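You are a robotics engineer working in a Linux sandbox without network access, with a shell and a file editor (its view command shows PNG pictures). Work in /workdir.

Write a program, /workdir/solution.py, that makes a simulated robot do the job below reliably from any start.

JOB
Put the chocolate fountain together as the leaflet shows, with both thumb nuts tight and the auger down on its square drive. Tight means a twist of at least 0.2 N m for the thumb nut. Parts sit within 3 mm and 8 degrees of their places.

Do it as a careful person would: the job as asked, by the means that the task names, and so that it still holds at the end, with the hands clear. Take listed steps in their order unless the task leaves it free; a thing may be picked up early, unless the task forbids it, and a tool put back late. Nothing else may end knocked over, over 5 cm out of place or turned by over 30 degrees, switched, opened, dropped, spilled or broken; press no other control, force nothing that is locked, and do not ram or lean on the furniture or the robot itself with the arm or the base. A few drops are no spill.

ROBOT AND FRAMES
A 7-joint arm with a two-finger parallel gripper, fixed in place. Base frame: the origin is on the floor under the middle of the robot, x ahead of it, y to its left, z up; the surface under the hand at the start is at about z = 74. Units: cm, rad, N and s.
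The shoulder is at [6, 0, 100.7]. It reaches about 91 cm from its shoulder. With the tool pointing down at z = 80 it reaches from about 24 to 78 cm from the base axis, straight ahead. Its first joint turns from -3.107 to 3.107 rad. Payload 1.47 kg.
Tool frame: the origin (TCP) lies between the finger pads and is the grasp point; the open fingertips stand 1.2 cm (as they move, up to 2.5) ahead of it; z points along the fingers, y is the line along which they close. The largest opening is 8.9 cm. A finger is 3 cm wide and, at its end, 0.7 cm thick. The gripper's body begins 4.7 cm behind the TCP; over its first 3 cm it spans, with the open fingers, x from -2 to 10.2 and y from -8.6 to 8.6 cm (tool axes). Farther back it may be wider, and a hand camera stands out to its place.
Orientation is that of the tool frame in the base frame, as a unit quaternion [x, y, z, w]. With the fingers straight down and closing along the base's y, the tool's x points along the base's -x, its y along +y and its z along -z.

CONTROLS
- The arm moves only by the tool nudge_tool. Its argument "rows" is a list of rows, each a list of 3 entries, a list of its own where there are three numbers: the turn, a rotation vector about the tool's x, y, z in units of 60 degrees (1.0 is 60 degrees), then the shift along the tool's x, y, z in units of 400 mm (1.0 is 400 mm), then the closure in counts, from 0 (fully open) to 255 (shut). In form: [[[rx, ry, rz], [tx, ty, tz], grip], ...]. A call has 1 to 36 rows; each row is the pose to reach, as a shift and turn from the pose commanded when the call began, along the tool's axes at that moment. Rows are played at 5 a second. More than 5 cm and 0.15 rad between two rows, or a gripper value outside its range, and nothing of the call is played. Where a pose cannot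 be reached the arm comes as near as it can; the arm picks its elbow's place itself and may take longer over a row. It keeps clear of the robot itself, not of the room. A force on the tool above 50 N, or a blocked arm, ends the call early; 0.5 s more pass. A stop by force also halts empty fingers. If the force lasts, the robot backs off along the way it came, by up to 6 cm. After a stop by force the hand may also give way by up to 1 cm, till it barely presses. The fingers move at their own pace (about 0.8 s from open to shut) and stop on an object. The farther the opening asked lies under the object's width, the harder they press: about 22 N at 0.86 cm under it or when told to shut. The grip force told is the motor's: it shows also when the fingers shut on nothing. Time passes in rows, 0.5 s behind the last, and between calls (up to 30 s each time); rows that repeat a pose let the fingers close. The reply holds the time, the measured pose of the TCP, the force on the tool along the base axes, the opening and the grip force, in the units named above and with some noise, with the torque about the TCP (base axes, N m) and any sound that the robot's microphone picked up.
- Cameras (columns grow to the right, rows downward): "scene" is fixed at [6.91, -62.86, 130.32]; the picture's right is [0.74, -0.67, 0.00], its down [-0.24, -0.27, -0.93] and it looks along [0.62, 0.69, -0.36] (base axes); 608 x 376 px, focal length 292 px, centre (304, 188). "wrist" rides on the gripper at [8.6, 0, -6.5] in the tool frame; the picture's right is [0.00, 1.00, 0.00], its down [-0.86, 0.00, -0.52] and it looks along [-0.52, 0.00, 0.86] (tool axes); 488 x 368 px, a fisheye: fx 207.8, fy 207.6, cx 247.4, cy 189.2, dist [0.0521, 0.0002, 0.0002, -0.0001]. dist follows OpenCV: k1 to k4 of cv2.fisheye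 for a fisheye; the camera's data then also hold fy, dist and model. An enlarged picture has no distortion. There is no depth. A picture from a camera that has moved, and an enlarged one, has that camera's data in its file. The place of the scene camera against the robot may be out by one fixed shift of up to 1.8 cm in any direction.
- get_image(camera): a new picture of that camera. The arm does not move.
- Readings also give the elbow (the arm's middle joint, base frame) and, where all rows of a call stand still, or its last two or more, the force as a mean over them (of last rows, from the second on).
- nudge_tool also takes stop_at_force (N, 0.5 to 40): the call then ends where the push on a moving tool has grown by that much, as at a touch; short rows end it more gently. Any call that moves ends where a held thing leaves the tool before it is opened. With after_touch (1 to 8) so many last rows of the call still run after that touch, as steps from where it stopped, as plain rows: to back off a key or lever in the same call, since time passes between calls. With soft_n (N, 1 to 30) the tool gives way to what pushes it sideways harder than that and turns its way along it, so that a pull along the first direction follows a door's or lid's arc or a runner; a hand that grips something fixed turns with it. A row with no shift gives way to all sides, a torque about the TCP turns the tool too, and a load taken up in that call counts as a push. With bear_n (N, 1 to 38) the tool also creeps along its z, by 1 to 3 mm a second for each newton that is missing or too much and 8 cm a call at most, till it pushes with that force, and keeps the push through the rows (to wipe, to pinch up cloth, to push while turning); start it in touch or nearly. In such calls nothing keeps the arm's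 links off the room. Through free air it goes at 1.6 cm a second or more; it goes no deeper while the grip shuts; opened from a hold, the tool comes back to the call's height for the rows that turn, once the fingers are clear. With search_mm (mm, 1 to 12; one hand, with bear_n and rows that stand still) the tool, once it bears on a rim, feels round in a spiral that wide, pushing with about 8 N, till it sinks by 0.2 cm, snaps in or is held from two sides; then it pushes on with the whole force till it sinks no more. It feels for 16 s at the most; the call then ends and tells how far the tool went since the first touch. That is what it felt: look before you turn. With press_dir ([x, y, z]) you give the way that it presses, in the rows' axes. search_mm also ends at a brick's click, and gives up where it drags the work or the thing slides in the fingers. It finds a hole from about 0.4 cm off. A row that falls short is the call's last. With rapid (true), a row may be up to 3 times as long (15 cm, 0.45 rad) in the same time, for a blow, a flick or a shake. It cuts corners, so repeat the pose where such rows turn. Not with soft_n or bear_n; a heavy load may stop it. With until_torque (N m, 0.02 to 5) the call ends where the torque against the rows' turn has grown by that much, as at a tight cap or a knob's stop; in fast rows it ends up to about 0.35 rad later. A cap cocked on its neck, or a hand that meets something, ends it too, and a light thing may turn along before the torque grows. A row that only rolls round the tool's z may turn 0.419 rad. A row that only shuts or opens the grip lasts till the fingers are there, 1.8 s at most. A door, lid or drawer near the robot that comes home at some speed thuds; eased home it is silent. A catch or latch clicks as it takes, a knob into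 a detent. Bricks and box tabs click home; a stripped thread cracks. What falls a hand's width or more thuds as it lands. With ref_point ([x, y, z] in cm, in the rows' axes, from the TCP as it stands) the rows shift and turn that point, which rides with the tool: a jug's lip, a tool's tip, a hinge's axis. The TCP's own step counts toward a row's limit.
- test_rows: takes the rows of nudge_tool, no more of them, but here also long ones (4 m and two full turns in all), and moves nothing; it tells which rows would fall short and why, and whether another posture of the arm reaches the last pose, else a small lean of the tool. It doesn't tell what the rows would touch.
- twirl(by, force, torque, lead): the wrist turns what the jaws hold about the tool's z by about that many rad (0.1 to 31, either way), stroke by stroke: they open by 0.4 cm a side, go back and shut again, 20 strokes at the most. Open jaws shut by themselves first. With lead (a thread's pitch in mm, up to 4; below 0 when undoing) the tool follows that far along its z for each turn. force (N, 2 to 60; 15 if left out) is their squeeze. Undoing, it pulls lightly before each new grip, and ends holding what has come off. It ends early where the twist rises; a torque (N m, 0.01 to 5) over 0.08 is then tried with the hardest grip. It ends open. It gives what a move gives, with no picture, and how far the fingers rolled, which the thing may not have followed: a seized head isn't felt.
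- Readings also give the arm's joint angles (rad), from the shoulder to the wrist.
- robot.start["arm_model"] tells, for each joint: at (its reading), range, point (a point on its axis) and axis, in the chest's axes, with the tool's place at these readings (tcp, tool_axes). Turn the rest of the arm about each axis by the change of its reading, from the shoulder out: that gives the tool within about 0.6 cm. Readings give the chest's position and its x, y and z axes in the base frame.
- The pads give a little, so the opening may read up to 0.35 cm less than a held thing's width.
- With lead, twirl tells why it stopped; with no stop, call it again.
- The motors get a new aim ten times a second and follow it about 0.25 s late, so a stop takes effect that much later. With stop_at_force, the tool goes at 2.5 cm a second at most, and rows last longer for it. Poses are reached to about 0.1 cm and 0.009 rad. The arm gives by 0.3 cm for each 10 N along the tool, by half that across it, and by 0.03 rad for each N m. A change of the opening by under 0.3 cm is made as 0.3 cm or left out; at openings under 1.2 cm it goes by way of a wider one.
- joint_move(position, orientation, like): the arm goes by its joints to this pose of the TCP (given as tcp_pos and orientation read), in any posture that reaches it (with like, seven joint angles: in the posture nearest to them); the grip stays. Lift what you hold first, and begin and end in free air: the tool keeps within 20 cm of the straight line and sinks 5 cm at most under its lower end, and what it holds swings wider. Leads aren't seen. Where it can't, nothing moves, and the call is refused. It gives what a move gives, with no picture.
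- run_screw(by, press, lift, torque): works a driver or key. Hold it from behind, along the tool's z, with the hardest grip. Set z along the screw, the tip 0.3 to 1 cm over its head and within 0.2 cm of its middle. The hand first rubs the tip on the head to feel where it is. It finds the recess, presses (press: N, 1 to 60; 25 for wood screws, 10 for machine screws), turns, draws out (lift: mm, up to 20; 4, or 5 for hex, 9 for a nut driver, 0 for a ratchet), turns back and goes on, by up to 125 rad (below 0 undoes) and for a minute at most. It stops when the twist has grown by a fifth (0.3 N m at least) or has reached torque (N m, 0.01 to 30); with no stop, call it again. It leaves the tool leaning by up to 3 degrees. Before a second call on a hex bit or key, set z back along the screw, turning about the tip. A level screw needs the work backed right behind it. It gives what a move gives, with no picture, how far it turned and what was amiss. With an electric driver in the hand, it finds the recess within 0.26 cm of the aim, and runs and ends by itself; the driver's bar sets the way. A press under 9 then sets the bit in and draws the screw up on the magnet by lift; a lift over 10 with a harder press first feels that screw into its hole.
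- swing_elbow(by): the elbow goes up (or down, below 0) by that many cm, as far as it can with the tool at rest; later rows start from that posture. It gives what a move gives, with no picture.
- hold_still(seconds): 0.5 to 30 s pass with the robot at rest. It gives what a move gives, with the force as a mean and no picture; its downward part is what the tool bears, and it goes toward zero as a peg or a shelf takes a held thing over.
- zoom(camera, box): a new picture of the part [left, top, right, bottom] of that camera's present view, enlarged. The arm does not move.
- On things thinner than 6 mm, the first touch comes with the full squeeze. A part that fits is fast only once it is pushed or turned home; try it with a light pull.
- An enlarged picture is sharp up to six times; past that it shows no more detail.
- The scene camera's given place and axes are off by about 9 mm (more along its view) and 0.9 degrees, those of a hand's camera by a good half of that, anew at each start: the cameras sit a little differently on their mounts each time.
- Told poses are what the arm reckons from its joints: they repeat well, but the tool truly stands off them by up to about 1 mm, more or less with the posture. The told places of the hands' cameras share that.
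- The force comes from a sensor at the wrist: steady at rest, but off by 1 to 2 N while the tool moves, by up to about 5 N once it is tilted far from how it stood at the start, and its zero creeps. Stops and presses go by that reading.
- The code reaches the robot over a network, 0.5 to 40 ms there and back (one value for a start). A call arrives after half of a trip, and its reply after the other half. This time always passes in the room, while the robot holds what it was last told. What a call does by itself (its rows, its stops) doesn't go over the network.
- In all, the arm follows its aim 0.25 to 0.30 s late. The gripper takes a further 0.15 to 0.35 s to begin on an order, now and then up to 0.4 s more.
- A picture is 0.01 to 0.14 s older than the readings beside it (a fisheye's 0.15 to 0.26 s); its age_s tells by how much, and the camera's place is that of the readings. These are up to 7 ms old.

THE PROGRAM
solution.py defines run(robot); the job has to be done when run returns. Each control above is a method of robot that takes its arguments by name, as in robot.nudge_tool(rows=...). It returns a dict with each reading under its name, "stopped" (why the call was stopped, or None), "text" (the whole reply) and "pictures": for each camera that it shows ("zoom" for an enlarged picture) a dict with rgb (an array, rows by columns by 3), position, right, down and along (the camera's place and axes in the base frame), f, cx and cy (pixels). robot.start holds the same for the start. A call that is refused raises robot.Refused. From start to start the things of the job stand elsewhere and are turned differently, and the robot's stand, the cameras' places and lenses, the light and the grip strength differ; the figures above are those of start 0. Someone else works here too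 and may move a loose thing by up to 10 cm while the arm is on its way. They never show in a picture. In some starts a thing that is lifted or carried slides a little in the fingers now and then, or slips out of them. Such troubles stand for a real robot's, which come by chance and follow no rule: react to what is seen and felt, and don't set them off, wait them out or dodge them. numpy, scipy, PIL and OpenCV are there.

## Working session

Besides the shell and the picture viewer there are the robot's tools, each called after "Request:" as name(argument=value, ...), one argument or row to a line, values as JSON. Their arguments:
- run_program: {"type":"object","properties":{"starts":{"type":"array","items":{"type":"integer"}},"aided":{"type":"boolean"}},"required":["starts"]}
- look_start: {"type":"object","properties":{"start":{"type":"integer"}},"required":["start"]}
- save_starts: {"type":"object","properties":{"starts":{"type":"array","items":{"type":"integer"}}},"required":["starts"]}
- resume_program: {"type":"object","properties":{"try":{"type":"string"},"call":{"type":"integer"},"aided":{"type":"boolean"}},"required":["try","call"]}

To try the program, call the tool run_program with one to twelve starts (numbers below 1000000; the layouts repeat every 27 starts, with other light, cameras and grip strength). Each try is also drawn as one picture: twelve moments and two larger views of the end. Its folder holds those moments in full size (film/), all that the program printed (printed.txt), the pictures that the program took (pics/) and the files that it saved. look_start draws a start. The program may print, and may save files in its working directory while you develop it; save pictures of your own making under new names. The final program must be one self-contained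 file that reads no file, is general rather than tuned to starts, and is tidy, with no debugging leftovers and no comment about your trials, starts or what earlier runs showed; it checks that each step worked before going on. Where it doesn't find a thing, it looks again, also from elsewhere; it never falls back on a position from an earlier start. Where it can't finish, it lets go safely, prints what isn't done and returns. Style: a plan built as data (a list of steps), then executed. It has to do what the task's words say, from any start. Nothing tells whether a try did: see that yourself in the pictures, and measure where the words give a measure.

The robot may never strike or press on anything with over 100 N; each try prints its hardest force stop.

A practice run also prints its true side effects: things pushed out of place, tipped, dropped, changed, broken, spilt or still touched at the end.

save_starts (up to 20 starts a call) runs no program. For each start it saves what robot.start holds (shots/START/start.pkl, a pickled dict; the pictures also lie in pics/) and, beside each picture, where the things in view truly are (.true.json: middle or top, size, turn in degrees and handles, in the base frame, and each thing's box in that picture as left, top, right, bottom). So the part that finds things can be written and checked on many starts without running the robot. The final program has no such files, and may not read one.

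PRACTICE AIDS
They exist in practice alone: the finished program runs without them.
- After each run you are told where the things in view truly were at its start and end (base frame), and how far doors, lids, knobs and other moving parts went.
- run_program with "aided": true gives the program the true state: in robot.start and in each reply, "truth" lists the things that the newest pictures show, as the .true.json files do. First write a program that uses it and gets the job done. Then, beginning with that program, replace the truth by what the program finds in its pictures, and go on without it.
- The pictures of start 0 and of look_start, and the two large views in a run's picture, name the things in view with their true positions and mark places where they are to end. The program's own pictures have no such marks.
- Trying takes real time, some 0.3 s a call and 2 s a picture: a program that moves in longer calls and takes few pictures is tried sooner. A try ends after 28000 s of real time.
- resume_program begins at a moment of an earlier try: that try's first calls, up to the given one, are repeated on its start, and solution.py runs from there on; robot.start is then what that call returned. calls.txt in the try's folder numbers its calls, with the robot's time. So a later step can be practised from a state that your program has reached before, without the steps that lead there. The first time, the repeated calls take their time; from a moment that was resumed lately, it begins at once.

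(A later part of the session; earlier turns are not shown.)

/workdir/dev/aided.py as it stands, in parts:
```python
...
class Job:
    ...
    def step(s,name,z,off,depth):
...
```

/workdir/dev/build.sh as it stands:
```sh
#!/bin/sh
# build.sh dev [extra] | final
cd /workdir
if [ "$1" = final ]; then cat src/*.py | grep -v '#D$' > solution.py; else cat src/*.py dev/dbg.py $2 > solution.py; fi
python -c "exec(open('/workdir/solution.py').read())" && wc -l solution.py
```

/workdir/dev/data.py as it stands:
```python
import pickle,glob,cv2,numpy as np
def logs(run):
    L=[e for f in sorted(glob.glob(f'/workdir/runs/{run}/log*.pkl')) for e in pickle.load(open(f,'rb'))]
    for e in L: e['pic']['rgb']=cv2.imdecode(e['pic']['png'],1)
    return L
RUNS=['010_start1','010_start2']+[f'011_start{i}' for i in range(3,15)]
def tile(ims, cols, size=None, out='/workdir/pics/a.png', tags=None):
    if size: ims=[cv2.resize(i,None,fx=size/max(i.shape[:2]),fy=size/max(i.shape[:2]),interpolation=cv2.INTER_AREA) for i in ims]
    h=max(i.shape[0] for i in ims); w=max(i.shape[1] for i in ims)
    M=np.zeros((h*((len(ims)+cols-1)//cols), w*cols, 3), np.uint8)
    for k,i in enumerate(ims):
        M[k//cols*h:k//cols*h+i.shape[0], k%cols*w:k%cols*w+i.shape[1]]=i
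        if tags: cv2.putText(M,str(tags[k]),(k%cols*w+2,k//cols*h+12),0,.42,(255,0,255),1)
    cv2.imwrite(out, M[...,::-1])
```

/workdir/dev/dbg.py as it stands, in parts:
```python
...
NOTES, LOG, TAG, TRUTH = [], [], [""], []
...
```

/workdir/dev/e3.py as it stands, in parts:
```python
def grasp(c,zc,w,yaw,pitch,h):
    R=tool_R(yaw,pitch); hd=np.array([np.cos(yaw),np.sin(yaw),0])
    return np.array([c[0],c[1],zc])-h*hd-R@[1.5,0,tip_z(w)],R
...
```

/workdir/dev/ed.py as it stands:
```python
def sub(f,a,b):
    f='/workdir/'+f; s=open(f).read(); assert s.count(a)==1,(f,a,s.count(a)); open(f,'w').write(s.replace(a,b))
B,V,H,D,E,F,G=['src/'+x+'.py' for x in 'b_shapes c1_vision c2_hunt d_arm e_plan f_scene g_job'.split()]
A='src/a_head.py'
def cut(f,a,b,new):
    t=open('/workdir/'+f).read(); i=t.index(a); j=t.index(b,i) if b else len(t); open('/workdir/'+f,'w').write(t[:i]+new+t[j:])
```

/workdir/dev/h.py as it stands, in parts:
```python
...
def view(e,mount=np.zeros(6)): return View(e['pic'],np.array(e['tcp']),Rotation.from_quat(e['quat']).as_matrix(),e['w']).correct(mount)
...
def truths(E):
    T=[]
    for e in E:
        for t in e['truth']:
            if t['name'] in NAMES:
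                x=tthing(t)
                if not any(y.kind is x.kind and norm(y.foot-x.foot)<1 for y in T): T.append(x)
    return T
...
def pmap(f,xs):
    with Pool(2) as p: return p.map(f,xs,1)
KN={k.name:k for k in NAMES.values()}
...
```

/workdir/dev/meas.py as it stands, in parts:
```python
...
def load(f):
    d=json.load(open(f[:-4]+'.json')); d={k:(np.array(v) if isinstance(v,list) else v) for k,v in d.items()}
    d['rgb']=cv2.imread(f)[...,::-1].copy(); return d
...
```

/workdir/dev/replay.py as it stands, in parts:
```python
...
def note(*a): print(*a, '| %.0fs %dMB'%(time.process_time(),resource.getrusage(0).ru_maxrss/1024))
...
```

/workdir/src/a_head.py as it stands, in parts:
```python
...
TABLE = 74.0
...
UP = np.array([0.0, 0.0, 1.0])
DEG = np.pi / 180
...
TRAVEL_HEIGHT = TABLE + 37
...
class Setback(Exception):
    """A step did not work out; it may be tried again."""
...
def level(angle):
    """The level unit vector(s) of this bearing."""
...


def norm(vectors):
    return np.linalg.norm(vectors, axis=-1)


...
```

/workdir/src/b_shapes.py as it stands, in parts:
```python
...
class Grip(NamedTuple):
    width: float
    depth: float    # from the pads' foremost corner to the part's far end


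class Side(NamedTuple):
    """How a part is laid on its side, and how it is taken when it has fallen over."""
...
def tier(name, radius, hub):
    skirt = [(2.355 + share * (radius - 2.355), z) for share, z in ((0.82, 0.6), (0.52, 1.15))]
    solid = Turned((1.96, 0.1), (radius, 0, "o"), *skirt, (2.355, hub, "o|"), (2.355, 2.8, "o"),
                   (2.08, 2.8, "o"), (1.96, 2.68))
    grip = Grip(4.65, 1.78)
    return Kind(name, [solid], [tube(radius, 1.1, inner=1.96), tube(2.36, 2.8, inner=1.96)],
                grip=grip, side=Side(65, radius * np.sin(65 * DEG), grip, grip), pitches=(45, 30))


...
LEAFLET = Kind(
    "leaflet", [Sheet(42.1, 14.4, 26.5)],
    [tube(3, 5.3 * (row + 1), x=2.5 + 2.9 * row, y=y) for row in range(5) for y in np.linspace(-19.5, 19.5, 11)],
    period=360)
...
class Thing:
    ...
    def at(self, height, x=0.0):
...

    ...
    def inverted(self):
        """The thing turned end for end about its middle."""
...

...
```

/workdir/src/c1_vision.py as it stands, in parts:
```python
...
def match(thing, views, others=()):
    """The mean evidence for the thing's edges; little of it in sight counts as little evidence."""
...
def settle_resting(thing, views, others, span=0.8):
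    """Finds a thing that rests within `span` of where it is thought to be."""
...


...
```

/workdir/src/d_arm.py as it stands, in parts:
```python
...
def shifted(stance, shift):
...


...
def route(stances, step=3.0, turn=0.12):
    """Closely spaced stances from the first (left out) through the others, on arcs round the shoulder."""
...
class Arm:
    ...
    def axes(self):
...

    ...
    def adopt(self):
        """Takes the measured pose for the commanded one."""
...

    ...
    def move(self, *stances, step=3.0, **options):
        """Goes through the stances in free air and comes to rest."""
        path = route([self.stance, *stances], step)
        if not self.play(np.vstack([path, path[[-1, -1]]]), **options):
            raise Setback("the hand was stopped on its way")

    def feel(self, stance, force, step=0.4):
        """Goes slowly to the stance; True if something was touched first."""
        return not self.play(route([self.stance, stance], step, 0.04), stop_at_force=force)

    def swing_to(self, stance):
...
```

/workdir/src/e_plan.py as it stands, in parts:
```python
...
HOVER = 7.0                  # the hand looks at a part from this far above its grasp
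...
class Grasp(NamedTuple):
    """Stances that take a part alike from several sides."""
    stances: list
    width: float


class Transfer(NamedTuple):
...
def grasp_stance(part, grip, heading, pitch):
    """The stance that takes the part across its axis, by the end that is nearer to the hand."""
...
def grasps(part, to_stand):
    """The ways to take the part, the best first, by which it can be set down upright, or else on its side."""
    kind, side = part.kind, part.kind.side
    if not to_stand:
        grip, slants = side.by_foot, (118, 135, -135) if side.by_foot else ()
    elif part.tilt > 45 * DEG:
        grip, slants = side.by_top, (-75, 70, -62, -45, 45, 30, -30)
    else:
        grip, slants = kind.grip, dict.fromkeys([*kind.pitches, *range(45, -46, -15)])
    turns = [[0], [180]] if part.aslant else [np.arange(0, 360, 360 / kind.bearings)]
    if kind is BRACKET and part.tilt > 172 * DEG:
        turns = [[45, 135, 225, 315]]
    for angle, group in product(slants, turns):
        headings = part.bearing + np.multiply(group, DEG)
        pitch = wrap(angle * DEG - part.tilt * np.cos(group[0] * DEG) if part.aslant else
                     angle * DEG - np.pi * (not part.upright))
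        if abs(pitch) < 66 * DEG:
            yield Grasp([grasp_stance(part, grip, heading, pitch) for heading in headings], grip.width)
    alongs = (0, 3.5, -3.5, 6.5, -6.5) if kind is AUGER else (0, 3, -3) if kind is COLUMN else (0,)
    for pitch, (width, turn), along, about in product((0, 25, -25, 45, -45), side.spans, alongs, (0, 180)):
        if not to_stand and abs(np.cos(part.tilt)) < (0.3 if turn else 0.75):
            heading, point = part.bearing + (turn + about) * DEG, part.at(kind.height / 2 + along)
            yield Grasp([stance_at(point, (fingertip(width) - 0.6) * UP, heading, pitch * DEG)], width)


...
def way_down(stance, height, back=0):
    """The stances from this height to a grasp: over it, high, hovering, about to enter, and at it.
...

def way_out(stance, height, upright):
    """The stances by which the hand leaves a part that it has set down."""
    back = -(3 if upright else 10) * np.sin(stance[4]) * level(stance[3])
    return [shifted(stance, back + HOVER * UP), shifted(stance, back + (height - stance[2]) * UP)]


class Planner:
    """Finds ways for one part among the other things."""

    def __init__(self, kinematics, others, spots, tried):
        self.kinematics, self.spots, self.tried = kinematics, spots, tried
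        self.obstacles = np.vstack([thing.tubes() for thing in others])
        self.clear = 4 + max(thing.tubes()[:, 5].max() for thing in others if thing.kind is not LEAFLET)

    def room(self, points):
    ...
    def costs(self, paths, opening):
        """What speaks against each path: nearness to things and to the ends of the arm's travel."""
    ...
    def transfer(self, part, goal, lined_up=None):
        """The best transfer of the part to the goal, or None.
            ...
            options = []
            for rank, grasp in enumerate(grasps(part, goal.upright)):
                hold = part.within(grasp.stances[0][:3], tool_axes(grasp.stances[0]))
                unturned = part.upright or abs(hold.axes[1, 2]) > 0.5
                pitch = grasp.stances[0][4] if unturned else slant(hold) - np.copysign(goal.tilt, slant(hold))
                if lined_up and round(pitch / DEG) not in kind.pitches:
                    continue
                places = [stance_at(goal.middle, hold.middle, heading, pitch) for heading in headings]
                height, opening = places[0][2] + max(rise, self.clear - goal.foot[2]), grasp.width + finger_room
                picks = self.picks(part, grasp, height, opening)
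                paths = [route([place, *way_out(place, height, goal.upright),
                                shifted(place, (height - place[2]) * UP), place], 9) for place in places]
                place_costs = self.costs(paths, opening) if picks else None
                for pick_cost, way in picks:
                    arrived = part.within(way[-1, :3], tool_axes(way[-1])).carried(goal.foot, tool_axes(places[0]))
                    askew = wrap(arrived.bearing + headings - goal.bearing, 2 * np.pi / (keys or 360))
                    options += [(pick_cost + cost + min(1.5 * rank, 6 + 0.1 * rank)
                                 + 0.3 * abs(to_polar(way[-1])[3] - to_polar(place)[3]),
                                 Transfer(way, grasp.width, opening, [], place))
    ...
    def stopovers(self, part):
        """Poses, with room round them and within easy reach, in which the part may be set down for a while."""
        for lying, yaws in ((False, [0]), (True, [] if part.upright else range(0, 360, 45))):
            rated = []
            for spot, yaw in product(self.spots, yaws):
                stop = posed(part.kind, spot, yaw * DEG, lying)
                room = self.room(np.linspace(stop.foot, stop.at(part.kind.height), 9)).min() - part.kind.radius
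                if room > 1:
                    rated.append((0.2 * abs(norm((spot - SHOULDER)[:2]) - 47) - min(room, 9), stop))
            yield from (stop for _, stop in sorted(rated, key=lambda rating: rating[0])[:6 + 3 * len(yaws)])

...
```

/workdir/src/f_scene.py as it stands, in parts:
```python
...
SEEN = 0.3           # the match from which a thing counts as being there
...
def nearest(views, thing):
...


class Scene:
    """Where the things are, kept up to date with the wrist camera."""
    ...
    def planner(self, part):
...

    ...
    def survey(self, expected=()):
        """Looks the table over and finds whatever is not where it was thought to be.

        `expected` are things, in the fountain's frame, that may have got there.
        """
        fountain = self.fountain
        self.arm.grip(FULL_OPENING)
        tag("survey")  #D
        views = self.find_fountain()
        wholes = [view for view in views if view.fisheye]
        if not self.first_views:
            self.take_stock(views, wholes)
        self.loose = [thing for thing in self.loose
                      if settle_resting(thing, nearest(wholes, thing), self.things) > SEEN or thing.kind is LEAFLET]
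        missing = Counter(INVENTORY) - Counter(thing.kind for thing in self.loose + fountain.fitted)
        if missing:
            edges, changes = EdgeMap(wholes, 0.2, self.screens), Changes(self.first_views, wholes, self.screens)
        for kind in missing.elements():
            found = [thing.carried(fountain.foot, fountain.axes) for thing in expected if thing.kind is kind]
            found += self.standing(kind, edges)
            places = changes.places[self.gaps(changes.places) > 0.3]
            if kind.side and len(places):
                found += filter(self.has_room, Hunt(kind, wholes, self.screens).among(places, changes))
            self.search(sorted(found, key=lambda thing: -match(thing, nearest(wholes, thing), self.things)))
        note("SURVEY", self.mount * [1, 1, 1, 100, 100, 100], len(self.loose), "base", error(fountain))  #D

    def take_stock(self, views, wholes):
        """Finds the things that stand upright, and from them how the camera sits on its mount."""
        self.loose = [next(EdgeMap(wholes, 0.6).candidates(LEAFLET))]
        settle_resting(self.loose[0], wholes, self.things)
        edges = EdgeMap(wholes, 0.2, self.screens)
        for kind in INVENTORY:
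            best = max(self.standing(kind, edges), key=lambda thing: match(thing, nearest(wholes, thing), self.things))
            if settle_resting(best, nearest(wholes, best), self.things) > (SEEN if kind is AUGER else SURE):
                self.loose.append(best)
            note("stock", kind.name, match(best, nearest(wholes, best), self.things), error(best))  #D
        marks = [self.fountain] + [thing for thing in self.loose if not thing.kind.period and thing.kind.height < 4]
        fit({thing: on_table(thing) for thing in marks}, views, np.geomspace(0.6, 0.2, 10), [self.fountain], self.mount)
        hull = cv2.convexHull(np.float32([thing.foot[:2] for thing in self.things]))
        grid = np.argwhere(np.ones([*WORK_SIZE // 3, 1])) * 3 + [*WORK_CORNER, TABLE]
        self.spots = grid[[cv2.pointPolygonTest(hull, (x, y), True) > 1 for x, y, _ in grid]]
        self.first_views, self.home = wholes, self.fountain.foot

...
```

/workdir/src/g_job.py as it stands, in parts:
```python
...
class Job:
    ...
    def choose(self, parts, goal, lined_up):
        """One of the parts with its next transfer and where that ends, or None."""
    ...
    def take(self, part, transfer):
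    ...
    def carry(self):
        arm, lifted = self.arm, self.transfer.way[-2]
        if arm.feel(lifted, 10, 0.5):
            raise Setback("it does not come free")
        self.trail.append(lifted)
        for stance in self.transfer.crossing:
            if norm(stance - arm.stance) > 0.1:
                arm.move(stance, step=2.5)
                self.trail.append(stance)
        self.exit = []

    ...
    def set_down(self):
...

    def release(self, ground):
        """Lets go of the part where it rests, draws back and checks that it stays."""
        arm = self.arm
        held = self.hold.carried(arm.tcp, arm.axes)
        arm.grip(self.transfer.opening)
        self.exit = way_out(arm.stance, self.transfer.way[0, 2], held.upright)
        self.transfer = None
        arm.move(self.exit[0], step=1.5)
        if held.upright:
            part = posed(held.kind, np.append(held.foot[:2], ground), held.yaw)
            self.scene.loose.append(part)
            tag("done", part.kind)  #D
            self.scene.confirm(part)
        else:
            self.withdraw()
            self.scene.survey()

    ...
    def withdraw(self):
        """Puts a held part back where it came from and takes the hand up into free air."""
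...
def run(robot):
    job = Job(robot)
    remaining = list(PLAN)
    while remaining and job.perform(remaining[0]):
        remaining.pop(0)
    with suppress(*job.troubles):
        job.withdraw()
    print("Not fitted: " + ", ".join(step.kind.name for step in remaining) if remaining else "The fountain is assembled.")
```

View /workdir/pics/a.png

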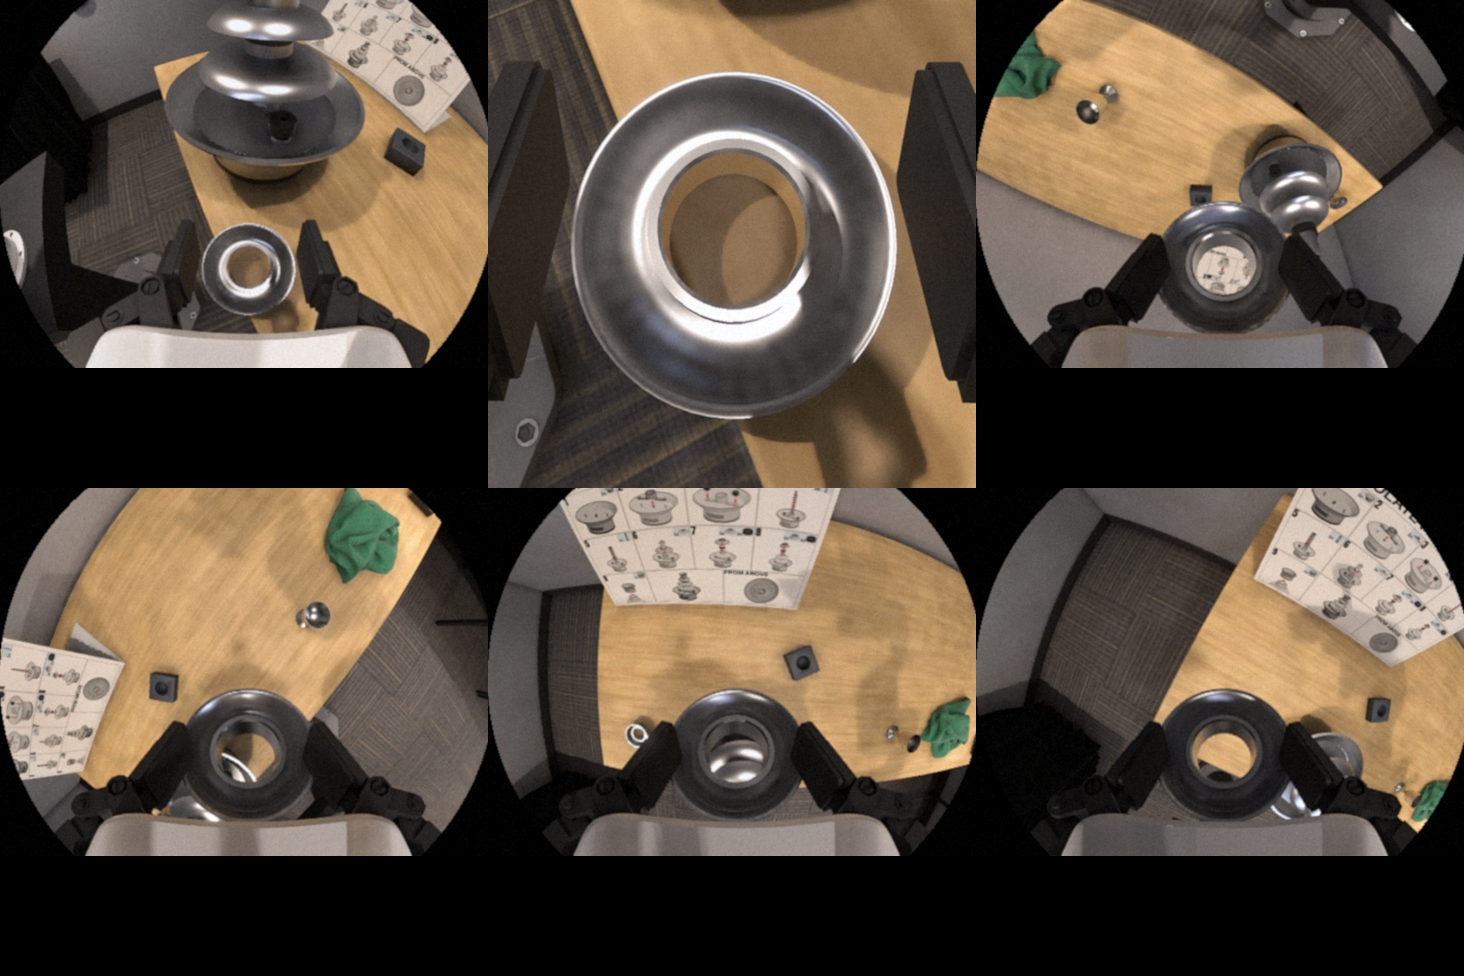

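```bash
cd /workdir/dev; cat > t2.py <<'E'
from ed import *
cut(E,'def way_out(','class Planner','''def way_out(stance, height, part):
    """The stances by which the hand leaves a part that it has set down. It straightens to slip from under one that leans."""
    back = -(3 if part.upright else 6 + 1.3 * part.kind.radius) * np.sin(stance[4]) * level(stance[3])
    clear = shifted(stance, back + HOVER * UP) if part.upright else shifted(stance, back + UP) * [1, 1, 1, 1, 0.3]
    return [clear, shifted(clear, (height - clear[2]) * UP)]


''')
sub(E,'way_out(place, height, goal.upright)','way_out(place, height, goal)')
sub(G,'self.transfer.way[0, 2], held.upright)','self.transfer.way[0, 2], held)')
sub(E,'''                if room > 1:
''','''                alike = lying and norm(stop.middle - part.middle) < 5 and stop.axes[:, 2] @ part.axes[:, 2] > 0.8
                if room > 1 and not alike:
''')
sub(G,'''        if arm.feel(lifted, 10, 0.5):
''','''        if arm.feel(lifted, 10, 0.5) and arm.reply["stopped"]:
''')
sub(D,'''            raise Setback("the hand was stopped on its way")

    def feel''','''            raise Setback("the hand was stopped on its way")
        if norm(self.tcp - self.stance[:3]) > 0.2:    # the pose was last adopted under load
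            note("RESID", self.tcp - self.stance[:3], TAG[0])  #D
            self.adopt()

    def feel''')
sub(F,'''        self.loose = [thing for thing in self.loose
                      if settle_resting(thing, nearest(wholes, thing), self.things) > SEEN or thing.kind is LEAFLET]
''','''        self.loose = [thing for thing in self.loose if self.locate(thing, wholes) > SEEN or thing.kind is LEAFLET]
''')
sub(F,'''            if settle_resting(best, nearest(wholes, best), self.things) > (SEEN''','''            if self.locate(best, wholes) > (SEEN''')
sub(F,'''    def take_stock(self''','''    def locate(self, thing, views):
        """Corrects the thing's place on its support; gives the match."""
        height = thing.foot[2]
        score = settle_resting(thing, nearest(views, thing), self.things)
        thing.foot = np.append(thing.foot[:2], height)
        return score

    def take_stock(self''')
E
python t2.py; cd ..; sed -n 1,60p dev/replay.py; cat dev/resume.py
```

```text
from h import *
import resource, cProfile, pstats
def tag(*a): pass
def record(*a): pass
def error(t):
    c=[x for x in T if x.kind is t.kind]
    return min((t.foot-x.foot for x in c),key=norm).round(2) if c else ''
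def note(*a): print(*a, '| %.0fs %dMB'%(time.process_time(),resource.getrusage(0).ru_maxrss/1024))
import h; h.tag,h.record,h.error,h.note=tag,record,error,note
run_=sys.argv[1]
g=[e for e in pickle.load(open(f'/workdir/runs/{run_}/log00.pkl','rb'))][:20]
for e in g: e['pic']['rgb']=cv2.imdecode(e['pic'].pop('png'),1)
g=[e for e in g if e['tag']=='survey']; T=truths(g)
class A:
    def grip(s,x): pass
S=Scene(None,A())
parts=[g[:8],g[8:]]
S.tour=lambda *a:[view(e,S.mount) for e in parts.pop(0)]
note('start',[e['pic']['rgb'].shape for e in g[7:11]])
if len(sys.argv)>2:
    cProfile.run('S.survey([])','/tmp/p'); pstats.Stats('/tmp/p').sort_stats('cumtime').print_stats(25)
else: S.survey([])
_p=Proxy.__init__
def _pi(s,r):
    _p(s,r); s.start=dict(r.start); s.start.setdefault('arm_model',{'at': [-0.51033, -0.02478, 0.00297, 1.72526, 0.00175, 1.44059, 2.63248], 'range': [[-3.05433, 3.05433], [-2.02458, 2.05949], [-3.05433, 3.05433], [-0.05236, 3.15905], [-3.05433, 3.05433], [-1.65806, 3.10669], [-3.05433, 3.05433]], 'point': [[6.0, 0.0, 0.0], [6.0, 0.0, 0.0], [5.37, 0.35, 29.29], [9.95, -2.2, 29.42], [40.51, -19.19, 32.68], [40.51, -19.19, 32.68], [47.17, -22.87, 22.98]], 'axis': [[0.0, 0.0, 1.0], [0.4885, 0.8726, 0.0], [-0.0216, 0.0121, 0.9997], [0.4859, 0.874, -0.0001], [0.8667, -0.4819, -0.1293], [0.4861, 0.8739, 0.0017], [0.0012, 0.0013, -1.0]], 'slides': [False, False, False, False, False, False, False], 'tcp': [47.19, -22.85, 8.0], 'tool_axes': [[-1.0, -0.0015, -0.0012], [-0.0015, 1.0, 0.0013], [0.0012, 0.0013, -1.0]]})
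Proxy.__init__=_pi
del PLAN[4:]
```

```bash
cd /workdir/dev; cat > t3.py <<'E'
from h import *
import h
h.tag=h.record=lambda *a: None
h.error=lambda *a:''
def one(run_):
    L=pickle.load(open(f'/workdir/runs/{run_}/log00.pkl','rb'))
    g=L[:20]
    for e in g: e['pic']['rgb']=cv2.imdecode(e['pic'].pop('png'),1)
    g=[e for e in g if e['tag']=='survey']; T=truths(g)
    class A:
        def grip(s,x): pass
    S=Scene(None,A()); parts=[g[:8],g[8:]]
    S.tour=lambda *a:[view(e,S.mount) for e in parts.pop(0)]
    S.survey([])
    def errs(things): 
        E=np.array([min((t.foot-x.foot for x in T if x.kind is t.kind),key=norm) for t in things if t.kind is not LEAFLET]); return len(things),np.sqrt((E**2).mean(0)).round(2),abs(E).max(0).round(2)
    return run_,errs([Thing(KN[k],f,a) for k,f,a in L[21]['known']]),errs(S.things),(S.mount-L[21]['mount']).round(3)
for o in pmap(one,['025_start19','019_start11','019_start12','019_start16','019_start6','019_start9','025_start4','025_start0']): print(*o)
E
time python t3.py
```

```text
025_start19 (15, array([0.2 , 0.11, 0.22]), array([0.31, 0.18, 0.5 ])) (15, array([0.19, 0.11, 0.03]), array([0.29, 0.18, 0.08])) [-0.011  0.02  -0.037 -0.001  0.    -0.   ]
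019_start11 (15, array([0.16, 0.26, 0.13]), array([0.34, 0.36, 0.25])) (15, array([0.17, 0.27, 0.06]), array([0.36, 0.37, 0.2 ])) [-0.034  0.056  0.023  0.001  0.    -0.   ]
019_start12 (15, array([ 7.65, 22.93,  0.16]), array([24.63, 60.21,  0.26])) (15, array([0.06, 0.05, 0.03]), array([0.17, 0.11, 0.1 ])) [ 0.053 -0.004 -0.015 -0.001 -0.001  0.   ]
019_start16 (15, array([0.14, 0.08, 0.12]), array([0.23, 0.13, 0.27])) (15, array([0.15, 0.08, 0.03]), array([0.24, 0.15, 0.08])) [-0.018  0.035  0.017  0.001  0.    -0.   ]
019_start6 (15, array([0.15, 0.18, 0.1 ]), array([0.26, 0.32, 0.2 ])) (15, array([0.15, 0.18, 0.03]), array([0.25, 0.31, 0.09])) [-0.021 -0.04  -0.01  -0.001  0.    -0.   ]
019_start9 (15, array([0.06, 0.06, 0.12]), array([0.12, 0.16, 0.29])) (15, array([0.07, 0.06, 0.04]), array([0.12, 0.17, 0.12])) [ 0.004  0.025 -0.03   0.    -0.    -0.   ]
025_start4 (15, array([0.13, 0.11, 0.16]), array([0.28, 0.21, 0.29])) (15, array([0.13, 0.11, 0.03]), array([0.27, 0.21, 0.06])) [-0.002  0.008 -0.035 -0.     0.    -0.   ]
025_start0 (15, array([0.07, 0.04, 0.13]), array([0.12, 0.1 , 0.27])) (15, array([0.08, 0.05, 0.02]), array([0.12, 0.1 , 0.05])) [ 0.003  0.009 -0.015  0.    -0.    -0.   ]
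real	4m2.897s
user	7m56.989s
sys	0m1.703s
```

```bash
cd /workdir/dev; cat > flip.py <<'E'
# practice only: turns parts over on purpose, then has the program stand them up
def flip_test(job, step):
    arm, scene, kind = job.arm, job.scene, step.kind
    part = next(t for t in scene.loose if t.kind is kind)
    if kind not in FLIPPED:
        FLIPPED.add(kind)
        pl = scene.planner(part); best = []
        for h in range(0, 360, 10):
            s = grasp_stance(part, kind.grip, h * DEG, 45 * DEG); way = way_down(s, TRAVEL_HEIGHT)
            f = s.copy(); f[2] = TABLE + kind.radius + 2; f[4] = -68 * DEG
            out = way_out(f, TRAVEL_HEIGHT - 10, part.inverted())
            c = pl.costs([route([*way, way[2], shifted(f, 6 * UP), f, *out], 5)], 6.3)[0]
            best.append((c, h, way, f, out))
        c, h, way, f, out = min(best); note("FLIP", kind.name, c)
        if not np.isfinite(c): return
        job.take(part, Transfer(way, kind.grip.width, kind.grip.width + 1.6, [], f))
        arm.move(way[2]); arm.move(shifted(f, 6 * UP)); arm.feel(shifted(f, -2 * UP), 3)
        arm.grip(kind.grip.width + 1.6); job.transfer = None; job.exit = []
        arm.move(out[0], step=1.5); arm.move(out[1]); job.withdraw(); scene.survey()
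    for _ in range(3):
        part = next((t for t in scene.loose if t.kind is kind), None)
        print(kind.name, part and round(part.tilt / DEG))
        if not part or part.upright: return
        goal = Thing(kind, scene.fountain.at(step.height), scene.fountain.axes)
        move = job.choose([part], goal, TABLE + step.guide.tip + step.guide.gap)
        if not move or move[2] is goal: print("no move", bool(move)); return
        job.take(*move[:2]); job.carry(); job.set_down(); job.release(move[2].foot[2])
FLIPPED = set()
PLAN = [PLAN[i]._replace(action=flip_test) for i in (9, 7, 5, 10)]
ATTEMPTS = 3
E
cd ..; dev/build.sh dev dev/flip.py
```

```text
1918 solution.py
```

Request:
run_program(
  starts=[4,19],
  aided=true,
)

```text
start 4: the program ran to its end; ended at 563 s after 280 calls; force stops 0; side effects: none; picture: runs/026_start4/film.png
truly, at the start (base frame, cm): fountain base middle [52.6, -2.7, 78.9], turned 70.0 degrees; column bracket middle [60.1, -29.6, 75.8], turned -87.0 degrees; white auger middle [72.0, -16.4, 84.5], turned -69.0 degrees; steel column middle [73.5, -38.3, 82.5], turned 71.0 degrees; large tier middle [71.0, 19.7, 75.4], turned 4.0 degrees; black spacer middle [48.5, -25.2, 74.9], turned -28.0 degrees; medium tier middle [73.9, -2.8, 75.4], turned 176.0 degrees; black spacer middle [60.8, -45.7, 74.9], turned -134.0 degrees; small tier middle [42.7, -35.9, 75.4], turned 144.0 degrees; steel crown middle [56.5, 21.5, 75.5], turned 178.0 degrees; thumb nut middle [51.6, 32.3, 75.0], turned -125.0 degrees; thumb nut middle [48.6, 24.2, 75.0], turned 63.0 degrees; silver trophy middle [52.5, -44.8, 78.4], turned -97.0 degrees; auger holder middle [72.0, -16.4, 75.5], turned -69.0 degrees
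truly, at the end (base frame, cm): fountain base middle [52.6, -2.7, 78.9], turned 70.0 degrees; column bracket middle [60.1, -29.6, 75.8], turned -87.0 degrees; white auger middle [72.0, -16.4, 84.5], turned -69.0 degrees; steel column middle [73.5, -38.3, 82.5], turned 71.0 degrees; large tier middle [71.0, 19.7, 75.4], turned 4.0 degrees; black spacer middle [48.5, -25.2, 74.9], turned -28.0 degrees; medium tier middle [73.9, -2.8, 75.4], turned 176.0 degrees; black spacer middle [60.8, -45.7, 74.9], turned -134.0 degrees; small tier middle [42.6, -37.1, 75.4], turned 162.0 degrees; steel crown middle [58.4, 18.1, 76.5], turned -164.0 degrees; thumb nut middle [51.5, 32.4, 75.0], turned -125.0 degrees; thumb nut middle [48.6, 24.2, 75.0], turned 63.0 degrees
small tier 180
small tier 0
crown 80
no move True
The fountain is assembled.

start 19: the program ran to its end; ended at 529 s after 242 calls; force stops 0; side effects: none; picture: runs/026_start19/film.png
truly, at the start (base frame, cm): fountain base middle [46.9, -6.7, 78.9], turned -11.0 degrees; column bracket middle [47.5, -30.4, 75.8], turned -102.0 degrees; white auger middle [66.4, -18.0, 84.5], turned -126.0 degrees; steel column middle [61.2, -42.0, 82.5], turned 82.0 degrees; large tier middle [62.6, 14.0, 75.4], turned -93.0 degrees; black spacer middle [70.6, -7.1, 74.9], turned 32.0 degrees; medium tier middle [42.6, 14.6, 75.4], turned 97.0 degrees; black spacer middle [41.2, -24.9, 74.9], turned -96.0 degrees; small tier middle [34.1, -41.3, 75.4], turned -19.0 degrees; steel crown middle [55.0, 29.0, 75.5], turned 68.0 degrees; thumb nut middle [42.0, 25.9, 75.0], turned 144.0 degrees; thumb nut middle [45.2, 32.1, 75.0], turned 42.0 degrees
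truly, at the end (base frame, cm): fountain base middle [46.9, -6.7, 78.9], turned -11.0 degrees; column bracket middle [47.5, -30.4, 75.8], turned -102.0 degrees; white auger middle [66.4, -18.0, 84.5], turned -126.0 degrees; steel column middle [61.2, -42.0, 82.5], turned 82.0 degrees; large tier middle [62.6, 14.0, 75.4], turned -93.0 degrees; black spacer middle [70.6, -7.1, 74.9], turned 32.0 degrees; medium tier middle [42.6, 14.6, 75.4], turned 97.0 degrees; black spacer middle [41.2, -24.9, 74.9], turned -96.0 degrees; small tier middle [33.4, -43.6, 75.4], turned -23.0 degrees; steel crown middle [55.0, 29.0, 75.5], turned 68.0 degrees; thumb nut middle [42.0, 25.9, 75.0], turned 144.0 degrees; thumb nut middle [45.2, 32.1, 75.0], turned 42.0 degrees; silver trophy middle [43.6, -45.3, 78.4], turned -97.0 degrees
small tier 180
small tier: the hand met something on its way down
small tier 180
small tier: the hand met something on its way down
small tier 180
small tier: the hand met something on its way down
Not fitted: small tier, medium tier, large tier, crown
```

```bash
cd /workdir; for s in 4 19; do grep -v "^stock" runs/026_start$s/notes.txt | cut -c1-190; done
```

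```text
SURVEY [-0.15  0.12 -0.72  0.02 -0.19 -0.21] 14 base [0.04 0.07 0.04] y0.2 t0
FLIP small tier 3.84
hover small tier 0.76 [0.07 0.08 0.11] y0.0 t0
width 0.00
examined [ 44.19 -37.72  75.23] [(180, 0.91), (180, 0.87), (180, 0.69), (8, 0.63), (169, 0.57)]
found small tier 0.91 180 [0.12 0.1  0.09] y-0.0 t180
SURVEY [-0.15  0.12 -0.72  0.02 -0.19 -0.21] 14 base [0.05 0.11 0.07] y0.4 t0
PLAN small tier lay 2.80 1.60 [ 53. -46.  78. 254. -62.] [ 52. -44.  79.  44.  53.] 0.00 [(0, 4), (0, 6), (2, 6)]
PLAN small tier stand 2.60 1.60 [ 55. -41.  81. 221. -10.] [ 54. -44.  78. 264. -75.] 0.00 [(0, 4), (0, 4), (3, 4)]
hover small tier 0.82 [-0.03  0.   -0.1 ] y-0.0 t180
width -0.09
set down [ 0.04  0.04 -0.02]
examined [ 42.71 -37.03  75.5 ] [(0, 0.83), (0, 0.62), (4, 0.59), (22, 0.42), (23, 0.4)]
found small tier 0.83 0 [0.11 0.07 0.1 ] y0.0 t0
SURVEY [-0.15  0.12 -0.72  0.02 -0.19 -0.21] 14 base [ 0.03  0.02 -0.01] y0.1 t0
FLIP medium tier inf
FLIP large tier inf
FLIP crown 6.35
hover crown 0.70 [-0.02  0.04  0.1 ] y0.0 t0
width 0.07
examined [ 42.64 -36.86  75.76] [(28, 0.38), (32, 0.32)]
examined [ 73.99 -38.52  75.78] [(169, 0.42), (170, 0.42), (9, 0.4), (18, 0.38), (14, 0.35)]
examined [58.43 18.23 76.48] [(80, 0.67), (80, 0.67), (80, 0.67), (80, 0.67), (74, 0.32)]
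found crown 0.67 80 [ 0.03  0.13 -0.02] y0.0 t80
SURVEY [-0.15  0.12 -0.72  0.02 -0.19 -0.21] 14 base [0.03 0.07 0.06] y0.3 t0
PLAN crown fit 8.30 1.60 [ 55.  21.  78.  92. -35.] [ 47.  -4. 103.  84.  45.] 0.00 [(7, 11), (0, 34), (18, 34)]
cpu 171.27 259 MB
NOZOOM 0 1
SURVEY [-0.34 -0.19 -0.54 -0.24  1.08  0.75] 14 base [0.08 0.07 0.07] y0.3 t0
FLIP small tier 4.66
hover small tier 0.63 [ 0.12 -0.03  0.04] y0.0 t0
width 0.02
NOZOOM 0 1
examined [ 33.5  -43.29  75.36] [(180, 0.83), (180, 0.8), (174, 0.74), (175, 0.74), (180, 0.7)]
found small tier 0.83 180 [ 0.2  -0.17 -0.02] y0.0 t180
SURVEY [-0.34 -0.19 -0.54 -0.24  1.08  0.75] 14 base [0.08 0.08 0.11] y-0.1 t0
PLAN small tier lay 2.60 1.60 [ 51. -59.  78. 263. -62.] [ 48. -53.  79.  93.  53.] 0.00 [(0, 4), (0, 6), (6, 6)]
PLAN small tier stand 3.10 1.60 [ 47. -47.  81. 272. -10.] [ 48. -51.  78. 271. -75.] 0.00 [(0, 4), (0, 4), (3, 4)]
hover small tier 0.77 [ 0.13 -0.13 -0.16] y0.0 t180
TOUCH [ 0.02 -0.03  0.6 ]
SETBACK small tier the hand met something on its way down 260.20
NOZOOM 0 1
examined [ 33.52 -43.51  75.54] [(180, 0.86), (180, 0.86), (180, 0.86), (180, 0.85), (180, 0.84)]
found small tier 0.86 180 
SURVEY [-0.34 -0.19 -0.54 -0.24  1.08  0.75] 14 base 
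PLAN small tier lay 2.70 1.60 [ 52. -59.  78. 280. -62.] [ 48. -53.  79.  93.  53.] 0.00 [(0, 4), (0, 6), (7, 6)]
PLAN small tier stand 3.10 1.60 [ 47. -47.  81. 272. -10.] [ 48. -51.  78. 271. -75.] 0.00 [(0, 4), (0, 4), (3, 4)]
hover small tier 0.80 
TOUCH [ 0.03 -0.04  0.59]
SETBACK small tier the hand met something on its way down 391.40
NOZOOM 0 1
examined [ 33.66 -43.59  75.37] [(180, 0.88), (180, 0.88), (180, 0.85), (176, 0.79), (180, 0.76)]
found small tier 0.88 180 [ 0.17 -0.14  0.12] y0.0 t180
SURVEY [-0.34 -0.19 -0.54 -0.24  1.08  0.75] 14 base [0.08 0.11 0.08] y-0.1 t0
PLAN small tier lay 2.80 1.60 [ 51. -59.  78. 241. -62.] [ 48. -53.  79.  93.  53.] 0.00 [(0, 4), (0, 6), (6, 6)]
PLAN small tier stand 3.10 1.60 [ 47. -47.  81. 272. -10.] [ 48. -51.  78. 271. -75.] 0.00 [(0, 4), (0, 4), (3, 4)]
hover small tier 0.82 [ 0.14 -0.07  0.09] y0.0 t180
TOUCH [ 0.   -0.02  0.35]
SETBACK small tier the hand met something on its way down 525.10
cpu 167.45 258 MB
```

```bash
cd /workdir/dev; cat > t2.py <<'E'
from ed import *
sub(B,'''    depth: float    # from the pads' foremost corner to the part's far end
''','''    depth: float            # from the pads' foremost corner to the part's far end
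    room: float = np.inf    # how much wider the part's own shape lets the jaws open
''')
sub(B,'''                grip=grip, side=Side(65, radius * np.sin(65 * DEG), grip, grip), pitches=(45, 30))''',
'''                grip=grip, side=Side(65, radius * np.sin(65 * DEG), grip, Grip(4.65, 2, 0.7)), pitches=(45, 30))''')
sub(E,'''    stances: list
    width: float
''','''    stances: list
    width: float
    room: float = np.inf
''')
sub(E,'for heading in headings], grip.width)','for heading in headings], grip.width, grip.room)')
sub(E,'''                height, opening = places[0][2] + max(rise, self.clear - goal.foot[2]), grasp.width + finger_room
''','''                height = places[0][2] + max(rise, self.clear - goal.foot[2])
                opening = grasp.width + min(finger_room, grasp.room)
''')
sub(E,'''    """The stances by which the hand leaves a part that it has set down. It straightens to slip from under one that leans."""''',
'''    """The stances by which the hand leaves a part that it has set down, or slips from under one that leans on it."""''')
sub(G,'''    print("Not fitted: " + ", ".join(step.kind.name for step in remaining) if remaining else "The fountain is assembled.")''',
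'''    if remaining:
        print("Not fitted: " + ", ".join(step.kind.name for step in remaining))
    else:
        print("The fountain is assembled.")''')
E
python t2.py; cd ..; dev/build.sh dev
```

```text
1894 solution.py
```

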